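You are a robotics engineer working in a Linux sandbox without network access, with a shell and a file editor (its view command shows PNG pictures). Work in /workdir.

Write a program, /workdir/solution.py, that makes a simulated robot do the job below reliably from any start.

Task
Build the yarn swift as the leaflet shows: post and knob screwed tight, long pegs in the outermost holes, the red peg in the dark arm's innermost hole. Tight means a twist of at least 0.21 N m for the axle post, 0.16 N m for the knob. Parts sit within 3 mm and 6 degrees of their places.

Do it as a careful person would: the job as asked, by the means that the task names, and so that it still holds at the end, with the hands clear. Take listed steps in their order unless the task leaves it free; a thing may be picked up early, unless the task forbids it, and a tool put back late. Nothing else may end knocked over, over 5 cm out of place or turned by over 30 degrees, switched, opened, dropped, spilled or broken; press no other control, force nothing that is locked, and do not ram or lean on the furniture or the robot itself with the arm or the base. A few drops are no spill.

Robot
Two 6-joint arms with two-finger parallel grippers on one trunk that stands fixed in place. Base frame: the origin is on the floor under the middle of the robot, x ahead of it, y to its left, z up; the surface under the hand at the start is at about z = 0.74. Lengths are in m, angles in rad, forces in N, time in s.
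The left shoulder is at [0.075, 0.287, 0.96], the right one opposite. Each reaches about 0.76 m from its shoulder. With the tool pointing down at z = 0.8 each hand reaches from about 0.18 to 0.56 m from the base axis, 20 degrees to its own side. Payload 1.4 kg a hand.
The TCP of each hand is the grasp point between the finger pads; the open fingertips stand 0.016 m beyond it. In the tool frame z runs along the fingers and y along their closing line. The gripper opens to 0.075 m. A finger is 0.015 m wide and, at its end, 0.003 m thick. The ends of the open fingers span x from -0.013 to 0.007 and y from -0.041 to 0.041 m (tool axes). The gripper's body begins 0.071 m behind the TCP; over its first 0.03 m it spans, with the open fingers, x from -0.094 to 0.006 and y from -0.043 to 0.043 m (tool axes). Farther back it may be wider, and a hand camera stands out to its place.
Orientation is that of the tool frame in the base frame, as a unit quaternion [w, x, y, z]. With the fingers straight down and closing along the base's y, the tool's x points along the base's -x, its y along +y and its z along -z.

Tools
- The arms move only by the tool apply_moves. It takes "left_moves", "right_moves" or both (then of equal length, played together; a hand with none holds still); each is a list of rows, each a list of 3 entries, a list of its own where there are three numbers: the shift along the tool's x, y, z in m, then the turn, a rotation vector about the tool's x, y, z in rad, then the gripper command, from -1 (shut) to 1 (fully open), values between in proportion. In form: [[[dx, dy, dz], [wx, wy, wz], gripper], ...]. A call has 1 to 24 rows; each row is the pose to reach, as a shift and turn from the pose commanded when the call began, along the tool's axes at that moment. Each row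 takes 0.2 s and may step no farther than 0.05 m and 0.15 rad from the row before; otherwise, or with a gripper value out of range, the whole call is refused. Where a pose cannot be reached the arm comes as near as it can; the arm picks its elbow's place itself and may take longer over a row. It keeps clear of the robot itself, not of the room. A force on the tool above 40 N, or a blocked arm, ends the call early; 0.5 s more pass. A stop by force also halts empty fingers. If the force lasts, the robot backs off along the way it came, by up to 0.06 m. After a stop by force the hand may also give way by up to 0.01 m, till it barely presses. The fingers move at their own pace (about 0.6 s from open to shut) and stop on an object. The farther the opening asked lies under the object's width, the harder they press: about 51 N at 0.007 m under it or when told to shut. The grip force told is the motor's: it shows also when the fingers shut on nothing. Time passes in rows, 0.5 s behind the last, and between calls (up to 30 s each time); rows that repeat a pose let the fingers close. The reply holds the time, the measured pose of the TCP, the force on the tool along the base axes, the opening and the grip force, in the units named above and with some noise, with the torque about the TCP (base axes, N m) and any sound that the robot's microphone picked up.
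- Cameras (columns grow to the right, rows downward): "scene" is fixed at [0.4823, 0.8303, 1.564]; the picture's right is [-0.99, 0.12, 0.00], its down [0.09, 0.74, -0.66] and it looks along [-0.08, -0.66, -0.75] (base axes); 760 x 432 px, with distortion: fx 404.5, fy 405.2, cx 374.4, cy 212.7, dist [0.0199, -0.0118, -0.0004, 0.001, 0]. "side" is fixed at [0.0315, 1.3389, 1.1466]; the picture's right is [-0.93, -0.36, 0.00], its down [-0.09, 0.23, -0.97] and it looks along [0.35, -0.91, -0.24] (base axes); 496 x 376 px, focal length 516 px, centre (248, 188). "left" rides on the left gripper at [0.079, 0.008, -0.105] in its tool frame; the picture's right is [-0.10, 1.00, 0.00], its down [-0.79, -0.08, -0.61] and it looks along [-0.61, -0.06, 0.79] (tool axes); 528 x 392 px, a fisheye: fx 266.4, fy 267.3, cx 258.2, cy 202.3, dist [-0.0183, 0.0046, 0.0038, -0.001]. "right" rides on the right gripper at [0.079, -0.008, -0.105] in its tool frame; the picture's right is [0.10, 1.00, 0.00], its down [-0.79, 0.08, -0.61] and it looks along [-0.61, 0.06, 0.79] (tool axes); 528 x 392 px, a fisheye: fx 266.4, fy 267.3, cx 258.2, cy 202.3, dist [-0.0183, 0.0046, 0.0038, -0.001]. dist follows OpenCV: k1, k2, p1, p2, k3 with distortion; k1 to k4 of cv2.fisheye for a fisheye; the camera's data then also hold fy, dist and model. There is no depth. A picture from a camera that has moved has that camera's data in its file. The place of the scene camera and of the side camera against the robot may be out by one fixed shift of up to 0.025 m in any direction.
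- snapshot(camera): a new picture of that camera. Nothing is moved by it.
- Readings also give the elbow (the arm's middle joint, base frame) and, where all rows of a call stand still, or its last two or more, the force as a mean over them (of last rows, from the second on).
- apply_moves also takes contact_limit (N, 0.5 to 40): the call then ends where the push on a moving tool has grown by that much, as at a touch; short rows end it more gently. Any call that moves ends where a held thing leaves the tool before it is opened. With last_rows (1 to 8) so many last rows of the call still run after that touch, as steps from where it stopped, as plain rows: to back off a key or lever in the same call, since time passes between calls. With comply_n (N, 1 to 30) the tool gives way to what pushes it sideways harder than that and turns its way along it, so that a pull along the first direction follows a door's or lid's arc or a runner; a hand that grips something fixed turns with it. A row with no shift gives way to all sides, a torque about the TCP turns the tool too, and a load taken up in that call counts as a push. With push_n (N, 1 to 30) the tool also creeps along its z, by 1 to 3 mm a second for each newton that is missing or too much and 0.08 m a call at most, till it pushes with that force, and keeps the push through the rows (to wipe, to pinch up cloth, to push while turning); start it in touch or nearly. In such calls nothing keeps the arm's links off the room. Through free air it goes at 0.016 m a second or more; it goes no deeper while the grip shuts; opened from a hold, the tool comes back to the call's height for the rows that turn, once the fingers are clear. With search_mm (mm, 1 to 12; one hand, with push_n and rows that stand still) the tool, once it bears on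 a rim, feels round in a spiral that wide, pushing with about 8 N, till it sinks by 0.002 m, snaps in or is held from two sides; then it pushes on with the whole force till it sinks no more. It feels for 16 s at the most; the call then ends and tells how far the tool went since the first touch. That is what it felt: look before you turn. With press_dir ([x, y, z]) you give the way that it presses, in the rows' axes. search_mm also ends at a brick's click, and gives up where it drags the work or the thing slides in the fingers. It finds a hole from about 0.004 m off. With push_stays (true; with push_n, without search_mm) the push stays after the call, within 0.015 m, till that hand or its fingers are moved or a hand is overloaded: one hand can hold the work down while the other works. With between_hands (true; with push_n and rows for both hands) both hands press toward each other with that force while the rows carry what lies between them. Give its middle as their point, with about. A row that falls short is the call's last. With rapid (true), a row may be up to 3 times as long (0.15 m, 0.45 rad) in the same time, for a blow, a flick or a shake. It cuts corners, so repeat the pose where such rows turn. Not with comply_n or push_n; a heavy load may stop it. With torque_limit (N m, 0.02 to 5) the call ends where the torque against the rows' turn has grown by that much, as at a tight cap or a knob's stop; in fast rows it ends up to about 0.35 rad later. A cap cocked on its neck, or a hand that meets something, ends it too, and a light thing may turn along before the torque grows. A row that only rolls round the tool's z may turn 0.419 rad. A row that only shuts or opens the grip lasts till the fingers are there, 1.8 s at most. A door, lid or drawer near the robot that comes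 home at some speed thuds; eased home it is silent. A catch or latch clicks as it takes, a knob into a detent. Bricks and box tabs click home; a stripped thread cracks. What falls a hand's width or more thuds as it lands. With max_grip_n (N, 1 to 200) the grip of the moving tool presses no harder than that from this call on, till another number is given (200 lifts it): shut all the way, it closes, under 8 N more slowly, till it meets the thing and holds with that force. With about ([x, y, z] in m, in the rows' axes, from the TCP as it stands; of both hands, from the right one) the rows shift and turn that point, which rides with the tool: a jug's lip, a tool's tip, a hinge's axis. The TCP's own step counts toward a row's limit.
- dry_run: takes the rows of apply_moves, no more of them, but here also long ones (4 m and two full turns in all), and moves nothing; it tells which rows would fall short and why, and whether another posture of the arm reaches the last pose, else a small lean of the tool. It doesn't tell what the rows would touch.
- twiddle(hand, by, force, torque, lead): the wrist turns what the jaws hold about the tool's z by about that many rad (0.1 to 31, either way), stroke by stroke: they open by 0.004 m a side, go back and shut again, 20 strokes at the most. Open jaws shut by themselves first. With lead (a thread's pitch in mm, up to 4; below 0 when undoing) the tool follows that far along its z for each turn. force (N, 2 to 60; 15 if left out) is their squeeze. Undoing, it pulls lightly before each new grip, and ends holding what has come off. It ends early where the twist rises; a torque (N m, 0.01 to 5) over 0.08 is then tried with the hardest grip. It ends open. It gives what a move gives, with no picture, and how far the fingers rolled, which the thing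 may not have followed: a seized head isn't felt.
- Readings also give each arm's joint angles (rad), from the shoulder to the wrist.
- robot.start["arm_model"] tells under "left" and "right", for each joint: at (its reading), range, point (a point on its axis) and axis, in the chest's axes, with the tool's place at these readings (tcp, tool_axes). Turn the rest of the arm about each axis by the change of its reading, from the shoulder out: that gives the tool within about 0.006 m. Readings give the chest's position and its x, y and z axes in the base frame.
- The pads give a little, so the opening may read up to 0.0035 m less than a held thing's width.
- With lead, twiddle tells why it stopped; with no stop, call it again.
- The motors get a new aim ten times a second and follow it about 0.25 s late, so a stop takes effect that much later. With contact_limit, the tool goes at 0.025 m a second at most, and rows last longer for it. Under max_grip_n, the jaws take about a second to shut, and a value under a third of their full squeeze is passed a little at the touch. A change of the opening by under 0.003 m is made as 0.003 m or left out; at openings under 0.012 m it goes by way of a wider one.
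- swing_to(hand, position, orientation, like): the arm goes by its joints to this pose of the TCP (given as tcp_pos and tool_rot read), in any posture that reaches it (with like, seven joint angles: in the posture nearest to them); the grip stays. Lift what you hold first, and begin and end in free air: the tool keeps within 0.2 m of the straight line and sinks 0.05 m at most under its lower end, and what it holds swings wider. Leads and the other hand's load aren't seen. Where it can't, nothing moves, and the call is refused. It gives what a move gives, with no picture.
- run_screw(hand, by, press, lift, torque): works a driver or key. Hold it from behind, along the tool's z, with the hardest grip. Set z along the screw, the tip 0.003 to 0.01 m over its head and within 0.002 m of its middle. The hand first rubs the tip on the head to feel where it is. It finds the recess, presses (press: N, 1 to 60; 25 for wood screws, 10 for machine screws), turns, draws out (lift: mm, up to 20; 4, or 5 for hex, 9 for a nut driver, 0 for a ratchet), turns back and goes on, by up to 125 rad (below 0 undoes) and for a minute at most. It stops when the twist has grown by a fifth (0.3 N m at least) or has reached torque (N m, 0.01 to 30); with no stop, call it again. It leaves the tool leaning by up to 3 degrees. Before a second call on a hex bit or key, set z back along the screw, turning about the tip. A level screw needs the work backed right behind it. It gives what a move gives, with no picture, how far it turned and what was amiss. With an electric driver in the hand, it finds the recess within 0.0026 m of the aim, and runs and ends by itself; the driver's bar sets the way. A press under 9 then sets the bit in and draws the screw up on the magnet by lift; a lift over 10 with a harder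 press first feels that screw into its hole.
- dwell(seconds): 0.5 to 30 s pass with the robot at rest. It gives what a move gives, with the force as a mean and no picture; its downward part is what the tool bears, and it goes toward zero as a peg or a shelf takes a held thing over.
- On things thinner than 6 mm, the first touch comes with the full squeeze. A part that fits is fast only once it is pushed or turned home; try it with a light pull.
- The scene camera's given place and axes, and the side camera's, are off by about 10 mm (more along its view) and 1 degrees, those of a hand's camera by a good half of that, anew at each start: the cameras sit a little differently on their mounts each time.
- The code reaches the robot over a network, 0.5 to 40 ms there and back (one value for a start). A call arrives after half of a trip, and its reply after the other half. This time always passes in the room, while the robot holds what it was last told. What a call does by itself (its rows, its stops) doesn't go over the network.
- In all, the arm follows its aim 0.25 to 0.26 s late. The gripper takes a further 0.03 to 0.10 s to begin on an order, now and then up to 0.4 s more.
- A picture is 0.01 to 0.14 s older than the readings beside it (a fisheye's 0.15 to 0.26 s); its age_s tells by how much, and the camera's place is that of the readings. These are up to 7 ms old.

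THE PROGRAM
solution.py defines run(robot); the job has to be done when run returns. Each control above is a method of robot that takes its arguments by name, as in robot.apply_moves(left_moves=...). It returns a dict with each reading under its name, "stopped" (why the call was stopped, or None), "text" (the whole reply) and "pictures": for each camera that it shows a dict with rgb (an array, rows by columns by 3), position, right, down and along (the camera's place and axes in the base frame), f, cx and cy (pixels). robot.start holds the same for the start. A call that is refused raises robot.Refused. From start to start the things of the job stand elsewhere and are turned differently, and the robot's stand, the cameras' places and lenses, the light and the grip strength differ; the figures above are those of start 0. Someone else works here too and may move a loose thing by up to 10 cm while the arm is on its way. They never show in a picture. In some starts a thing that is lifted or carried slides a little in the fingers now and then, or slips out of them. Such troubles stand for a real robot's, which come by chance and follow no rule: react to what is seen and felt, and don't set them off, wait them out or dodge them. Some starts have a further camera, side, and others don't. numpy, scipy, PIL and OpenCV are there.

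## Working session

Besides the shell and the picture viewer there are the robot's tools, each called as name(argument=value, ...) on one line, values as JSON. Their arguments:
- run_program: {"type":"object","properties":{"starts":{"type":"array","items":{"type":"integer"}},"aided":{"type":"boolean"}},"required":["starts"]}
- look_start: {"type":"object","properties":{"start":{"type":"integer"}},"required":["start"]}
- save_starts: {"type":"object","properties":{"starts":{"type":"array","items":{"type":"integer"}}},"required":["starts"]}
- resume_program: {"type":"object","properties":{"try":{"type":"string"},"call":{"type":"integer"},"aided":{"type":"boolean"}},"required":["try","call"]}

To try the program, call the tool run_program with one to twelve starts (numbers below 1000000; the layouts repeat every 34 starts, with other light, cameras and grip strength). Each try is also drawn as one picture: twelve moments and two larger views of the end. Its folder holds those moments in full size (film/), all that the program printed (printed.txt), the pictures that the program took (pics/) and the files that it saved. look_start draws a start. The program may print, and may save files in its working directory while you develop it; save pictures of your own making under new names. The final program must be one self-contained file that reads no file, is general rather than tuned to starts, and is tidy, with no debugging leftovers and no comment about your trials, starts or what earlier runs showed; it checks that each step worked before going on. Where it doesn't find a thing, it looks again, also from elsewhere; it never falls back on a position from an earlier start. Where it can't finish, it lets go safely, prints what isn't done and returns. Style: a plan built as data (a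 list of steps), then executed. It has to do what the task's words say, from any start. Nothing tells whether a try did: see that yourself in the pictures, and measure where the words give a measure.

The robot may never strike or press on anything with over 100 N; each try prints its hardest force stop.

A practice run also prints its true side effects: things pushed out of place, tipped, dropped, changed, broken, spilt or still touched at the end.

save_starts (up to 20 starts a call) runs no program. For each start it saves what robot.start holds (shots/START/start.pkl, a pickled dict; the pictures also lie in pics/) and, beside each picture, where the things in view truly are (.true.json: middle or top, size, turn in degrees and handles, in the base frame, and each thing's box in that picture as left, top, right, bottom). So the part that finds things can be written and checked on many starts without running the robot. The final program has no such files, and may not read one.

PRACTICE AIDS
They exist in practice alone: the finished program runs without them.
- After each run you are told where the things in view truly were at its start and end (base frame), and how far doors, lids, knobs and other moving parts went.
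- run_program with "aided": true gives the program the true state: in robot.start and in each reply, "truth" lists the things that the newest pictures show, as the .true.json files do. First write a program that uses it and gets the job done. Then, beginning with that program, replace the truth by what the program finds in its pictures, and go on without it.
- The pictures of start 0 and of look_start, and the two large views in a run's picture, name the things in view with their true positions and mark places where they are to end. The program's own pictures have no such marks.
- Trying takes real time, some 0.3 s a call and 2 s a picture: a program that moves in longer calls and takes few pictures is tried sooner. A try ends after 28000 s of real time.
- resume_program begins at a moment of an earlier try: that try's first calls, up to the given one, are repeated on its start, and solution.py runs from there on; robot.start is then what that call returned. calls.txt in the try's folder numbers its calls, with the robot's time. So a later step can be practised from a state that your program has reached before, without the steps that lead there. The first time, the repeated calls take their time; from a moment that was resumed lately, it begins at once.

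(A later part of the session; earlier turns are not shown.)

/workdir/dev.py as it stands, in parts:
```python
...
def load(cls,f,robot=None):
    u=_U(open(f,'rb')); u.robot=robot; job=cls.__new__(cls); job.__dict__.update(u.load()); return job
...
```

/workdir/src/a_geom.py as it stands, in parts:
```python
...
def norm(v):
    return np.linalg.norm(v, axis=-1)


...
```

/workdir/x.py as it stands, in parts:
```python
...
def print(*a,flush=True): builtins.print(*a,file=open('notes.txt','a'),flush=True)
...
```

View /workdir/v/a.png

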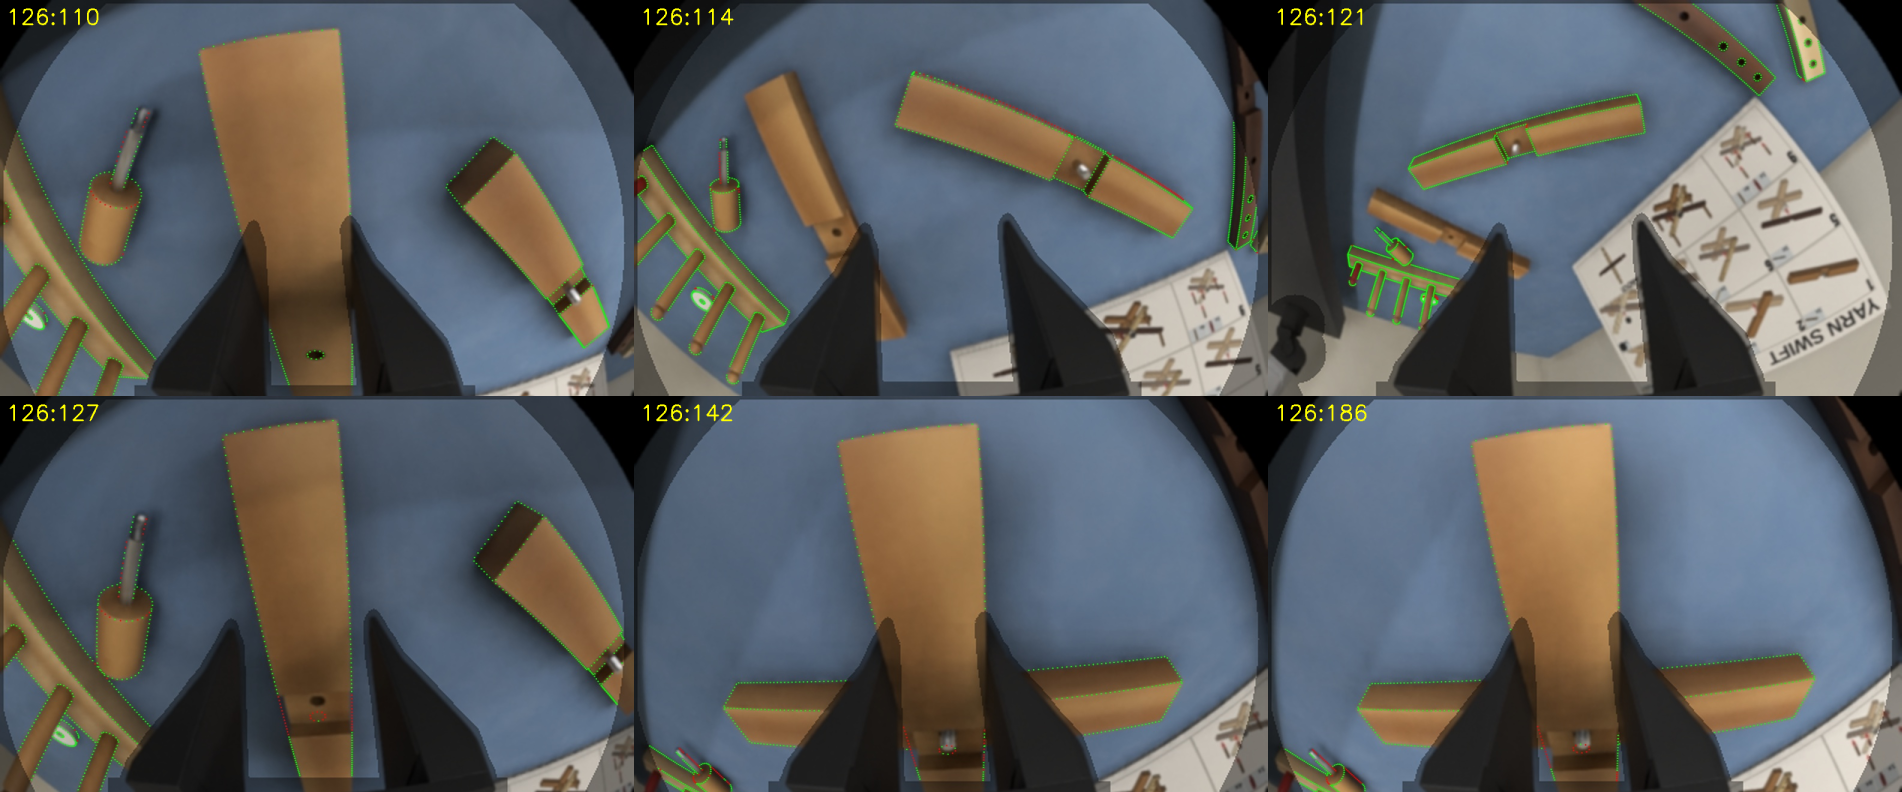

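```bash
cd /workdir; cat > t33.py <<'E'
import glob,pickle,numpy as np
for f in sorted(glob.glob('runs/*/log.pkl')):
    try: L=pickle.load(open(f,'rb'))
    except Exception as e: continue
    T={}
    for i,(n,k,e) in enumerate(L):
        if 'left the tool' in str(e.get('stopped')):
            before=dict(T); after=dict(T)
            for n2,k2,e2 in L[i:i+8]:
                for t in e2.get('truth') or []: after[t['name']]=t
            for nm,t in after.items():
                if nm in before and np.linalg.norm(np.array(t['centre'])-before[nm]['centre'])>.008: print(f[5:-8],i,nm,before[nm]['centre'],'->',t['centre'],t['yaw'],t.get('tilt'))
            if not T: print(f,i,'no truth')
        for t in e.get('truth') or []: T[t['name']]=t
E
python3 t33.py; grep -B1 -A1 "held thing left" runs/*/notes.txt | grep -c STOP; grep  "held thing left" runs/*/notes.txt | cut -c1-90
```

```text
17
runs/027_start24/notes.txt:[160] STOP stopped in row 11 (left hand): the held thing left t
runs/027_start27/notes.txt:[245] STOP stopped in row 6 (left hand): the held thing left th
runs/032_start10/notes.txt:[38] STOP stopped in row 8 (left hand): the held thing left the
runs/032_start15/notes.txt:[41] STOP stopped in row 2 (left hand): the held thing left the
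runs/033_start73/notes.txt:[251] STOP stopped in row 6 (left hand): the held thing left th
runs/033_start80/notes.txt:[75] STOP stopped in row 14 (left hand): the held thing left th
runs/033_start81/notes.txt:[83] STOP stopped in row 6 (right hand): the held thing left th
runs/033_start88/notes.txt:[571] STOP stopped in row 12 (left hand): the held thing left t
runs/034_start35/notes.txt:[71] STOP stopped in row 8 (left hand): the held thing left the
runs/034_start35/notes.txt:[141] STOP stopped in row 7 (right hand): the held thing left t
runs/035_start100/notes.txt:[149] STOP stopped in row 8 (left hand): the held thing left t
runs/035_start103/notes.txt:[81] STOP stopped in row 14 (left hand): the held thing left t
runs/039_start116/notes.txt:[51] STOP stopped in row 5 (left hand): the held thing left th
runs/039_start125/notes.txt:[74] STOP stopped in row 6 (left hand): the held thing left th
runs/039_start126/notes.txt:[111] STOP stopped in row 11 (left hand): the held thing left 
runs/039_start127/notes.txt:[99] STOP stopped in row 24 (left hand): the held thing left t
runs/039_start130/notes.txt:[1002] STOP stopped in row 7 (right hand): the held thing leftTraceback (most recent call last):
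  File "/workdir/t33.py", line 6, in <module>
    for i,(n,k,e) in enumerate(L):
          ^^^^^^^
ValueError: too many values to unpack (expected 3)
```

```bash
cd /workdir; cat src/f_find.py src/i_eyes.py
```

```text
# ---------------------------------------------------------------- finding parts on the table

CELL = 5 * MM
GRID = np.stack(np.meshgrid(np.arange(0, 1, CELL), np.arange(-0.8, 1, CELL), [TABLE], indexing="ij"), -1)[:, :, 0]
LOOKALIKES = {BASE: [FOOT, HOLDER], FOOT: [BASE, HOLDER]}
LONG_PEGS = [f"long peg {number}" for number in (1, 2, 3, 4)]
IN_HOLDER = {name: frame((0.055 * (slot - 2), 0, 0.005)) for slot, name in enumerate(["red peg"] + LONG_PEGS)}
SHAPES = {"holder": HOLDER, "light arm": LIGHT_ARM, "dark arm": DARK_ARM, "base": BASE, "foot": FOOT,
          "washer 1": WASHER, "washer 2": WASHER, "knob": KNOB, "post": POST, "red peg": RED_PEG,
          **dict.fromkeys(LONG_PEGS, LONG_PEG)}
HALF_TURN = frame(axes=spins(2, PI))


def from_above(view, height, *images):
    """What the images show at each cell of the grid, taken at some height over the table."""
    pixels = view.project(apply(inv(view.camera), GRID + height * Z))
    return [sample(image * view.clear, pixels, 0) for image in images]


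def colour_at(view, colour, points):
    pixels = view.project(apply(inv(view.camera), points))
    values = sample(view.likeness(colour) * view.clear, pixels.reshape(-1, *pixels.shape[-2:]), 0)
    return values.reshape(pixels.shape[:-1])


def coverage(view, part, colour):
    """The share of a part's spots in view that show a colour, and the share that is in view."""
    spots = apply(inv(view.camera) @ part.pose, part.shape.balls[:, :3])
    pixels, sizes = view.project(spots)[None], part.shape.balls[:, 3]
    weights = sample(view.clear, pixels, 0)[0] * (sizes == sizes.max())
    return (sample(view.likeness(colour), pixels)[0] @ weights / (weights.sum() + 0.5),
            weights.sum() / (sizes == sizes.max()).sum())


def guesses(views, shape, stance):
    """Yields poses at which a footprint is filled with the shape's colour and ringed by table, the best first."""
    sums = 1e-3
    for view in views:
        layers = np.array([from_above(view, height, view.likeness(shape.colour), view.likeness(BLUE), 1)
                           for height in stance.heights])
        clear, distance = layers[:, 2].min(0), norm(GRID - view.camera[:3, 3])
        sums += np.array([layers[:, 0].min(0), layers[:, 1].max(0) * clear, clear]) / distance ** 3
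    filled, free = (sums[:2] / (sums[2] + 0.1)).astype(np.float32)
    half = math.ceil(max(stance.length, stance.width) / 2 / CELL) + 4
    cells = np.stack(np.meshgrid(*[np.arange(-half, half + 1) * CELL] * 2, [0], indexing="ij"), -1)[:, :, 0]
    solid = np.r_[0, 0, 0, (stance.length or stance.width) / 2, stance.width / 2, 1,
                  0 if stance.length else stance.width / 2]
    yaws = np.arange(0, PI, min(0.26, 0.028 / stance.length)) if stance.length else [0.0]
    scores = []
    for yaw in yaws:
        depth = distance_to(cells @ spins(2, yaw), solid) / CELL
        inside, ring = np.clip(-depth, 0, 1), np.clip(depth, 0, 1) * (depth < 2.6)
        inside, ring = inside / inside.sum(), ring / ring.sum()
        scores.append(cv2.filter2D(filled, -1, inside - ring) + cv2.filter2D(free, -1, 0.6 * ring - 1.5 * inside))
    best = np.max(scores, 0)
    while best.max() > 0.3:
        cell = np.unravel_index(best.argmax(), best.shape)
        yaw = yaws[np.argmax([score[cell] for score in scores])]
        yield frame(GRID[cell], spins(2, yaw))
        best[distance_to((GRID - GRID[cell]) @ spins(2, yaw), solid) < 0.012] = 0


def overlap(shape, pose, other):
    """How deep a shape lies in a part; below zero if they are apart."""
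    centres = apply(inv(other.pose) @ pose, shape.balls[:, :3])
    return max((shape.balls[:, 3] - distance_to(centres, solid)).max() for solid in other.shape.solids)


def lay(world, part, stance):
    """Takes it as known that a part rests on the table in this stance."""
    world.attach(part, None)
    if part.shape.round and stance.length:
        part.state = part.state @ frame(axes=spins(2, math.atan2(-part.state[2, 1], -part.state[2, 0])))
    footprint = part.pose @ inv(stance.pose)
    world.pin(part, frame((*footprint[:2, 3], TABLE), spins(2, heading(footprint))) @ stance.pose, ON_TABLE)


def evidence(world, view, part):
    """Edges and colours that speak for a part's shape and pose, less those that are missing."""
    total = -3 * colour_at(view, BLUE, apply(part.pose, part.shape.balls[:, :3])).sum()
    for match, _ in world.matches(view, [part], 2.0).values():
        total += match.weights @ (np.minimum(1, match.strength / 2.5) * (np.abs(match.shifts) < 1.2) - 0.5)
    return total


def best_move(world, part, moves, measure):
    """The pose in its parent to which one of the moves takes a part, at which a measure is largest."""
    def measured(local):
        with world.supposing(part, local):
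            return measure()
    return max(part.local @ moves, key=measured)


def slide_along(world, view, bar):
    """Settles where along its length a bar lies, which its sides alone leave open."""
    def edges():
        return evidence(world, view, bar)

    start, merit = bar.local, edges()
    for step, count in ((0.02, 9), (2 * MM, 18)):
        bar.state = best_move(world, bar, frame(np.outer(outward(step, count), X)), edges)
        if edges() < merit + 4:
            bar.state = start
            return
    world.loosen(bar, JOSTLED)
    world.fit(view, [bar])


def fill_holder(world, views):
    """Puts the pegs in the holder, and tells whether it showed at which end the red one is."""
    holder, lead = world.parts["holder"], 0
    for name in ("red peg", LONG_PEGS[-1]):
        shape = SHAPES[name]
        points = apply(holder.pose @ [IN_HOLDER[name], HALF_TURN @ IN_HOLDER[name]], shape.balls[-4:, :3])
        lead += sum(colour_at(view, shape.colour, points[0]).mean() - colour_at(view, shape.colour, points[1]).mean()
                    for view in views)
    if lead < 0:
        holder.state = holder.state @ HALF_TURN
    for name, seat in IN_HOLDER.items():
        if world.parts[name].state is None:
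            world.put(world.parts[name], holder, seat, spread((0.3, 0.3, 0.1), (0.4, 0.4, 0)))
    return abs(lead) > 0.6


def hole_contrast(views, pose):
    """How much a spot on top of an arm, given by a peg's seat, differs from the wood beside it."""
    points = apply(pose, [(x, 0, 0.017) for x in (-0.013, 0, 0.013)])
    total, weights = 0, 1e-3
    for view in views:
        pixels = view.project(apply(inv(view.camera), points))[None]
        before, hole, after = sample(view.tones, pixels)[0]
        weight = sample(view.clear, pixels, 0).min() / norm(points[1] - view.camera[:3, 3]) ** 3
        total += weight * min(norm(hole - before), norm(hole - after))
        weights += weight
    return total / weights


def nearest_views(views, shape, pose):
    return sorted(views, key=lambda view: view.distance(apply(pose, shape.balls[:, :3])))[:3]


def judge(world, views, part):
    """Tells whether the pictures bear out a part's pose, and how well."""
    shares, merit, coloured = [(0, 1e-6)], 0, 0
    for view in views:
        world.revisit(view)
        world.fit(view, [part])
        shares += world.support(view, [part]).values()
        merit += evidence(world, view, part)
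        coloured = max(coloured, coverage(view, part, part.shape.colour)[0])
    share, length = np.transpose(shares)
    mean = share @ length / length.sum()
    if part.shape.round:
        # Any shadow has the knob's colour, so its edges have to speak for it.
        return mean > 0.58 and length.max() > 12 and coloured > 0.45 and (part.shape is not KNOB or merit > 3), merit
    return mean > 0.5 and share[length > 55].max(initial=0) > 0.8 and coloured > 0.45, merit


def try_guess(world, views, part, stance, footprint):
    """Fits a part on the table from a guess, and judges it."""
    others = [other for other in world.known() if other.root is not part]
    world.revisit(views[0])
    camera = views[0].arm.camera
    world.put(part, camera, inv(camera.pose) @ footprint @ stance.pose, spread(9, 8))
    lay(world, part, stance)
    for view in views:
        world.revisit(view)
        world.fit(view, [part])
        if view is views[0] and not part.shape.round:
            slide_along(world, view, part)
    filled = part.name != "holder" or world.parts["red peg"].state is not None or fill_holder(world, views)
    fits, merit = judge(world, views, part)
    if any(overlap(part.shape, part.pose, other) > 3 * MM for other in others):
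        return False, -np.inf
    return filled and fits, merit


def find_in_seat(world, views, part, parent, local, heights):
    """Looks for a part in a seat or caught at some height over it."""
    before, nearest, results = world.remember(), nearest_views(views, part.shape, parent.pose @ local), []
    for height in heights:
        world.put(part, parent, shifted(local, height * Z), spread((0.7, 0.7, 1.5), (1.5, 1.5, 3)))
        fits, merit = judge(world, nearest, part)
        results.append((merit, fits, world.remember()))
        world.recall(before)
    _, fits, memory = max(results, key=by_score)
    if fits:
        world.recall(memory)
    return fits


def find_in_stance(world, room, views, part, stance):
    """The merit of the first guess that is borne out, and the belief that goes with it."""
    def is_free(footprint):
        middle = apply(footprint, np.mean(stance.heights) * Z)
        taken = any(distance_to(apply(inv(other.pose), middle), other.shape.bounds) < 0 for other in world.known())
        return not taken and all(room.may_be_table(middle + share * stance.length * footprint[:3, 0])
                                 for share in (-0.35, 0, 0.35))

    shape, before = part.shape, world.remember()
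    for footprint in islice(filter(is_free, guesses(views, shape, stance)), 4):
        if footprint[:3, 0] @ part.last_seen[:3, 0] < 0:
            footprint = footprint @ HALF_TURN
        nearest = nearest_views(views, shape, footprint @ stance.pose)
        rivals = [(shape, footprint)] + [(other, footprint) for other in LOOKALIKES.get(shape, [])]
        if shape.round and stance.length:
            rivals.append((shape, footprint @ HALF_TURN))
        results = []
        for part.shape, guess in rivals:
            fits, merit = try_guess(world, nearest, part, stance, guess)
            results.append((merit, fits and part.shape is shape, world.remember()))
            world.recall(before)
        part.shape = shape
        merit, fits, memory = max(results, key=by_score)
        if fits:
            return merit, memory
    return None


def find(world, room, views, *parts):
    """Looks anywhere on the table for parts whose places aren't known, and takes the one that shows best."""
    def stances(part):
        return KNOB.stances[:1] if part.shape is KNOB and not part.has_fallen else part.shape.stances

    found = [result for part in parts for stance in stances(part)
             if (result := find_in_stance(world, room, views, part, stance))]
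    if found:
        world.recall(max(found, key=by_score)[1])
    return bool(found)


def at_rest(others, stance, footprints):
    """The poses in which a part lies over places on the table, borne by whatever is beneath it."""
    along = np.linspace(-0.5, 0.5, 25) * (stance.length or stance.width)
    points, slopes = apply(footprints, np.outer(along, X)), outward(0.015, 45)
    ground = np.zeros(points.shape[:2])
    for other in others:
        local = apply(inv(other.pose), points)
        for solid in other.shape.solids:
            top = apply(other.pose, solid[:3] + solid[5] * Z)[2] - TABLE
            ground = np.maximum(ground, top * (distance_to(local, solid + [0, 0, 0, 0, 0, 1, 0]) < 0))
    heights = (ground[:, None] - slopes[:, None] * along).max(2)
    tilts = spins(1, -np.arctan(slopes[heights.argmin(1)]))
    return footprints @ frame(np.outer(heights.min(1), Z), tilts) @ stance.pose


def fallen_pose(world, views, others, part, stance):
    """Searches at random near where a part was last seen for the resting pose that best shows its colour."""
    shape = part.shape
    points = shape.edges[::1 + len(shape.edges) // 60, 0]
    points = points + 2 * MM * unit(shape.bounds[:3] - points)
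    mean = np.r_[part.last_seen[:2, 3], heading(part.last_seen)]
    scatter = np.diag([0.04, 0.04, 2 if shape.round else 0.5]) ** 2
    for _ in range(6):
        draws = world.random.multivariate_normal(mean, scatter, 2000)
        poses = at_rest(others, stance, frame(draws * (1, 1, 0) + TABLE * Z, spins(2, draws[:, 2])))
        spots = apply(poses, points)
        scores = sum(colour_at(view, shape.colour, spots) - colour_at(view, BLUE, spots) for view in views)
        best = np.argsort(-scores.sum(1))[:30]
        mean, scatter = draws[best[0]], np.cov(draws[best].T) + 0.02 * scatter
    return poses[best[0]]


def find_fallen(world, views, part):
    """Looks for a part that lies on top of other parts, or leans on them."""
    others = [other for other in world.known() if other.root.parent is None]
    results = [(-np.inf, before := world.remember())]
    for stance in part.shape.steady:
        world.put(part, None, fallen_pose(world, views, others, part, stance), spread(4, 4))
        nearest = nearest_views(views, part.shape, part.pose)
        judge(world, nearest, part)
        fits, merit = judge(world, nearest, part)
        if fits and all(overlap(part.shape, part.pose, other) < 5 * MM for other in others):
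            results.append((merit, world.remember()))
        world.recall(before)
    world.recall(max(results, key=by_score)[1])


def agreement(world, views):
    """The share of all outlines that the pictures bear out."""
    shares = [(1, 20)]
    for view in views:
        world.revisit(view)
        shares += world.support(view, world.known()).values()
    share, length = np.transpose(shares)
    return share @ length / length.sum()


def find_plain_bar(world, room, view):
    """Finds one more of the long parts, if a picture shows it beyond doubt."""
    before = world.remember()
    bars = [part for part in world.parts.values() if not part.shape.round and part.state is None]
    find(world, room, [view], *bars)
    for share, length in world.support(view, [bar for bar in bars if bar.state is not None]).values():
        if share > 0.85 and length > 70:
            return True
    world.recall(before)
    return False


def calibrate(world, room, views):
    """Takes pictures in one by one and finds the long parts; a picture that disagrees is put off."""
    for _ in range(3):
        views, waiting = [], views
        for view in waiting:
            world.revisit(view)
            before = world.remember()
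            world.fit(view, world.known())
            if agreement(world, [view]) < 0.7:
                world.recall(before)
                views.append(view)
                continue
            while find_plain_bar(world, room, view):
                pass


# ---------------------------------------------------------------- looking

# Poses at which the hands rest and from which they look over the table: x, y, heading, tilt, z.
RESTS = {"left": (0.25, 0.46, 0.7, 0), "right": (0.33, -0.3, 0, 0.7, 1.09)}
LOOKOUTS = {
    "left": [(0.27, 0.3, 0, 0), (0.3, 0.12, -1.6, 0), (0.42, 0.1, -0.55, 0.4), (0.46, 0.3, 0, 0.6),
             (0.42, 0.5, 0.5, 0.4), (0.3, 0.46, 1.5, 0), (0.4, 0.34, -1, 0.25)],
    "right": [(0.27, -0.28, 0, 0), (0.3, -0.12, 1.6, 0), (0.42, -0.1, 0.55, 0.4), (0.46, -0.26, 0, 0.6),
              (0.36, -0.22, -0.9, 0.2)],
}


def lookout(x, y, yaw, tilt, z=1.0):
    return frame((x, y, z), tool_axes(yaw, tilt))


class Eyes(Rig):
    """Finds the parts and keeps track of them."""

    def __init__(self, robot):
        super().__init__(robot)
        self.sought = []
        for arm in self.arms:
            arm.table_tone = table_tone(robot.start["pictures"][arm.name])

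    def rest(self, arm):
        pose = lookout(*RESTS[arm.name])
        if norm(offset(arm.pose, pose)) > 0.2 or norm(arm.pose[:3, 3] - pose[:3, 3]) > 0.03:
            self.go(arm, pose)

    def space(self, *without):
        """For planning: what is in the way of a hand while the other one rests."""
        postures = [(arm, arm.joints_for(lookout(*RESTS[arm.name]))[0]) for arm in self.arms]
        return Space(self.room, self.obstacles(*without), postures)

    def missing(self):
        return [part for part in self.parts.values() if part.root.state is None]

    def family(self, bearer):
        return [part for part in self.world.known() if part.rides_on(bearer)]

    def find_beneath(self, views, part):
        """Looks for a part in the seat over which it was last seen."""
        for seat in [SEATS[part.name]] if part.name in SEATS else PEG_SEATS if part.name in IN_HOLDER else ():
            parent = self.parts[seat.parent]
            if parent.root.state is not None and part.last_seen[2, 3] > TABLE + 0.004:
                last = inv(parent.pose @ seat.local) @ part.last_seen
                if norm(last[:2, 3]) < 0.012:
                    local = seat.local @ frame(axes=spins(2, heading(last)))
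                    return find_in_seat(self.world, views, part, parent, local, np.linspace(0, seat.depth, 7))
        return False

    def find_missing(self, views):
        for part in self.parts.values():
            if part.state is None and (part.name not in IN_HOLDER or self.parts["holder"].state is not None):
                found = self.find_beneath(views, part) or find(self.world, self.room, views, part)
                if not found and len(views) > 2 and part.last_seen[2, 3] > TABLE + 0.004:
                    find_fallen(self.world, views, part)
        self.take(self.reply)

    def survey(self):
        """Takes pictures from all lookouts and makes sense of them."""
        views = []
        for arm in self.arms[::-1]:
            self.rest(arm)
        for arm in self.arms:
            for pose in LOOKOUTS[arm.name]:
                self.go(arm, lookout(*pose))
                views.append(view := self.picture(arm))
                self.world.fit(view, [arm])
                view.mask_robot()
            self.rest(arm)
        self.take_in(views)

    def take_in(self, views):
        """Calibrates both arms, in ever other orders until the pictures agree; maps the table; finds all parts."""
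        world, unknown = self.world, self.world.remember()
        by_arm = [[view for view in views if view.arm is arm] for arm in self.arms]
        for attempt in range(12):
            calibrate(world, self.room, sum(by_arm, []))
            self.refit(views)
            by_arm.sort(key=lambda own: -agreement(world, own))
            bars_missed = sum(not part.shape.round for part in self.missing())
            self.note("agreement", [round(agreement(world, own), 2) for own in by_arm], bars_missed)
            if agreement(world, by_arm[1]) - 0.05 * bars_missed > 0.8 - 0.005 * attempt:
                break
            world.recall(unknown)
            for own in by_arm:
                world.random.shuffle(own)
        else:
            raise Trouble("the pictures don't agree")
        for view in views:
            world.revisit(view)
            self.room.add(view)
        self.room.map_edges(world.known())
        for part in self.parts.values():
            world.forget(part)
        for _ in range(2):
            self.find_missing(views)
            self.refit(views)
        self.room.map_edges(world.known())

    def look_from_afar(self, spot):
        """Yields pictures from all lookouts, those near a spot first; never twice from one place."""
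        stations = [(arm, lookout(*pose)) for arm in self.arms for pose in LOOKOUTS[arm.name]]
        stations.sort(key=lambda station: norm(apply(station[1], (-0.18, 0, 0.24)) - spot))
        for arm, pose in stations:
            with suppress(Trouble):
                self.rest(self.world.other(arm))
                self.go(arm, nudge(pose, self.world.random.uniform(-1, 1, 6) * spread((20, 30, 0), (0, 0, 8))))
                yield self.look(arm)

    def locate(self, *needed):
        """Looks for the parts that are needed or have newly gone missing."""
        def wanted():
            return [part for part in self.missing() if part in needed or part not in self.sought]

        views = []
        for view in self.look_from_afar(wanted()[0].root.last_seen[:3, 3]) if wanted() else ():
            views.append(view)
            self.find_missing(views)
            if not wanted():
                break
        self.sought = self.missing()
        for part in wanted():
            raise Trouble(f"the {part.name} isn't to be seen")

    def refit(self, views):
        for view in views:
            self.world.revisit(view)
            self.world.fit(view, self.world.known())
        self.take(self.reply)

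    def verdict(self, view, part):
        """Whether a picture shows a part where it is thought to be; None if it can't tell."""
        share, length = self.world.support(view, [part]).get(part, (0, 0))
        table, in_view = coverage(view, part, BLUE)
        if length < (14 if part.shape.round else 45):
            return None
        if share < 0.35 or table > 0.3 and in_view > 0.3 and share < 0.6:
            return False
        return True if share > 0.5 else None

    def look(self, arm):
        """Corrects the belief by a new picture, and finds again what has moved."""
        world, view, held = self.world, self.picture(arm), self.world.held_by(arm)
        if held:
            if not self.grips(arm, held):
                raise Trouble(f"the {held.name} has slipped out")
            world.loosen(held, CREEP)
        parts, before = [part for part in world.known() if part.root.parent in (None, arm)], world.remember()
        world.fit(view, parts)
        doubted = [part.mover for part in parts
                   if (part is part.mover or not part.shape.round) and self.verdict(view, part) is False]
        astray = [part for part in parts if part in doubted]
        if astray:
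            world.recall(before)
            world.fit(view, [part for part in parts if part.mover not in astray])
        for mover in astray:
            if mover.root.state is not None:
                self.follow_up(view, mover)
        if held:
            held.in_doubt = held in astray and self.verdict(view, held) is False
        return view

    def follow_up(self, view, mover):
        """Tries poses near by for a part that doesn't show as expected; forgets it if it is gone."""
        world, parts = self.world, [part for part in self.world.known() if part.mover is mover]
        believed, bare = world.remember(), coverage(view, mover, BLUE)[0] > 0.3

        def edges():
            return sum(evidence(world, view, part) for part in parts)

        def colours():
            return sum(colour_at(view, part.shape.colour, apply(part.pose, part.shape.balls[:, :3])).sum()
                       for part in parts)

        def fit_from(local, doubt):
            mover.state = local
            world.loosen(mover, doubt)
            world.fit(view, parts)

        if mover is not mover.root:
            starts, doubt = [best_move(world, mover, frame(axes=spins(2, DEG * outward(3, 20))), colours)], ROTOR_BUMPED
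        elif mover.parent:
            down = -mover.parent.pose[2, :3] * [1, 0, 1]
            starts, doubt = shifted(mover.local, np.outer(np.arange(5) * 0.007, down)), SLIP
        else:
            starts, doubt = [mover.local], NUDGED
        outcomes = [(edges() + 4, believed)]
        world.fit(view, parts)
        outcomes.append((edges() + 4, world.remember()))
        for start in starts:
            world.recall(believed)
            fit_from(start, doubt)
            if mover is mover.root and not mover.shape.round:
                fit_from(best_move(world, mover, frame(np.outer(outward(1.5 * MM, 20), X)), edges), JOSTLED)
            outcomes.append((edges(), world.remember()))
        world.recall(best := max(outcomes, key=by_score)[1])
        if mover.parent is None and not (verdict := self.verdict(view, mover)):
            world.recall(believed)
            world.forget(mover)
            if verdict is False and mover.shape.round:
                find(world, self.room, [view], mover)
            elif not bare:
                world.recall(best)
```

```bash
cd /workdir; sed -i "s/^    T={}/    T={}\n    if not L or len(L[0])!=3: continue/" t33.py; python3 t33.py 2>&1 | tail -30; for r in 027_start24 032_start10 032_start15 033_start80 034_start35 035_start103 039_start116 039_start125 039_start127; do echo $r; grep -A8 "held thing left" runs/$r/notes.txt | cut -c1-130 | grep -v held; tail -1 runs/$r/notes.txt | cut -c1-100; done
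```

```text
024_start28 302 dark arm [0.407, 0.156, 0.868] -> [0.405, 0.155, 0.827] 31.0 0
033_start80 75 cross foot [0.33, 0.196, 0.785] -> [0.377, 0.2, 0.769] 16.0 8
033_start81 83 axle post [0.36, 0.091, 0.784] -> [0.166, -0.006, 0.061] 174.0 90
035_start103 81 cross foot [0.439, 0.071, 0.772] -> [0.431, 0.059, 0.766] -11.0 6
039_start126 111 cross foot [0.372, 0.036, 0.781] -> [0.374, 0.018, 0.752] -10.0 180
027_start24
[160] TROUBLE screw the axle post tight : the left arm was stopped on its way
[166] hop post left [-0.006  0.     0.027] 1.571 [ 0.264 -0.096  0.755]
[168] ASTRAY post [[ 0.23 57.08]] [0. 1.] [ 0.278 -0.02   0.755]
[168]    -> [ 0.278 -0.02   0.755]
[170] ASTRAY post [[ 0.14 58.01]] [0. 1.] [ 0.278 -0.02   0.755]
[170]    -> [ 0.279 -0.021  0.755]
[173] TROUBLE screw the axle post tight : the fingers missed the post
[176] ASTRAY post [[ 0.04 55.86]] [0.01 1.  ] [ 0.279 -0.021  0.755]
MARK s19 call 798
032_start10
[38] TROUBLE set out the base : the left arm was stopped on its way
[42] hop base left [-0.004  0.     0.019] 3.142 [0.405 0.17  0.74 ]
[44] ASTRAY base [[  0.17 156.82]] [0.  0.8] [0.342 0.186 0.74 ]
[44]    -> [0.342 0.186 0.74 ]
[46] ASTRAY base [[  0.18 141.24]] [0.   0.73] [0.342 0.186 0.74 ]
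[46]    -> [0.342 0.187 0.74 ]
MARK s19 call 728
032_start15
[41] TROUBLE set out the base : the left arm was stopped on its way
[45] hop base left [-0.004 -0.     0.019] 3.142 [0.405 0.17  0.74 ]
[47] ASTRAY base [[  0.33 157.85]] [0.   0.82] [0.434 0.15  0.74 ]
[47]    -> [0.434 0.15  0.74 ]
[49] ASTRAY base [[  0.18 142.41]] [0.   0.73] [0.434 0.15  0.74 ]
[49]    -> [0.434 0.15  0.74 ]
[662]    -> None
033_start80
[75] TROUBLE cross the foot over the base : the left arm was stopped on its way
[109] TROUBLE cross the foot over the base : the foot isn't to be seen
[143] TROUBLE cross the foot over the base : the foot isn't to be seen
[177] TROUBLE cross the foot over the base : the foot isn't to be seen
[211] TROUBLE cross the foot over the base : the foot isn't to be seen
[244] TROUBLE cross the foot over the base : the foot isn't to be seen
[277] TROUBLE cross the foot over the base : the foot isn't to be seen
[310] TROUBLE cross the foot over the base : the foot isn't to be seen
GAVE UP cross the foot over the base
034_start35
[71] TROUBLE set out the base : the left arm was stopped on its way
[75] hop base left [-0.004  0.     0.019] 3.142 [0.415 0.17  0.74 ]
[77] ASTRAY base [[  0.17 155.15]] [0.   0.87] [0.482 0.246 0.74 ]
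[77]    -> [0.482 0.246 0.74 ]
[79] ASTRAY base [[  0.18 140.54]] [0.   0.71] [0.482 0.246 0.74 ]
[79]    -> [0.482 0.246 0.74 ]
[85] TESTDROP base [0.435 0.227 0.766] 1.592
--
[141] TROUBLE screw the axle post tight : the right arm was stopped on its way
[145] TROUBLE screw the axle post tight : no hand can take the post there
[149] TROUBLE screw the axle post tight : no hand can take the post there
[153] TROUBLE screw the axle post tight : no hand can take the post there
[157] TROUBLE screw the axle post tight : no hand can take the post there
[161] TROUBLE screw the axle post tight : no hand can take the post there
[165] TROUBLE screw the axle post tight : no hand can take the post there
[169] TROUBLE screw the axle post tight : no hand can take the post there
GAVE UP screw the axle post tight
035_start103
[81] TROUBLE cross the foot over the base : the left arm was stopped on its way
[92] hop foot left [-0.064  0.     0.019] 3.142 [0.394 0.187 0.74 ]
[109] lower [ 0.   0.3 14.8 -0.1  0.   0. ] [0. 0. 0.]
[110] lower [ 0.6 -0.1  4.8 -0.2 -0.2  0.1] [0. 0. 0.]
[111] lower [ 0.7 -0.   0.9 -0.2 -0.2  0.1] [0. 0. 0.]
GAVE UP screw the knob tight
039_start116
[51] TROUBLE set out the base : the left arm was stopped on its way
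[55] hop knob left [-0.003 -0.     0.018] 3.142 [0.28 0.08 0.74]
[72] ASTRAY foot [[  0.29 175.17]] [0.   0.93] [0.355 0.    0.74 ]
[72]    -> [ 0.346 -0.     0.74 ]
[72] hop base left [-0.005  0.     0.019] 2.88 [0.385 0.41  0.74 ]
[74] ASTRAY base [[  0.16 145.51]] [0.   0.67] [0.297 0.24  0.74 ]
MARK s19 call 726
039_start125
[74] TROUBLE cross the foot over the base : the left arm was stopped on its way
[80] hop foot left [-0.038  0.     0.02 ] 2.88 [0.408 0.171 0.74 ]
[97] lower [ 0.3 -1.  15.  -0.1  0.1 -0.1] [0. 0. 0.]
[98] lower [ 0.1 -0.7  4.8 -0.1  0.  -0. ] [0. 0. 0.]
[99] lower [ 0.1 -0.6  0.9 -0.1  0.1 -0. ] [0. 0. 0.]
MARK s19 call 811
039_start127
[99] TROUBLE screw the axle post tight : the left arm was stopped on its way
[102] ASTRAY washer 2 [[ 0.16 19.01]] [0.92 0.75] [ 0.291 -0.169  0.74 ]
[102]    -> [ 0.31  -0.237  0.74 ]
[103] hop post right [ 0.006 -0.     0.027] 1.571 [ 0.324 -0.101  0.755]
[122] hop post left [ 0.004 -0.     0.031] 2.356 [ 0.28 -0.04  0.74]
[132] ASTRAY post [[ 0.06 16.06]] [0. 1.] [ 0.314 -0.097  0.785]
MARK s19 call 833
```

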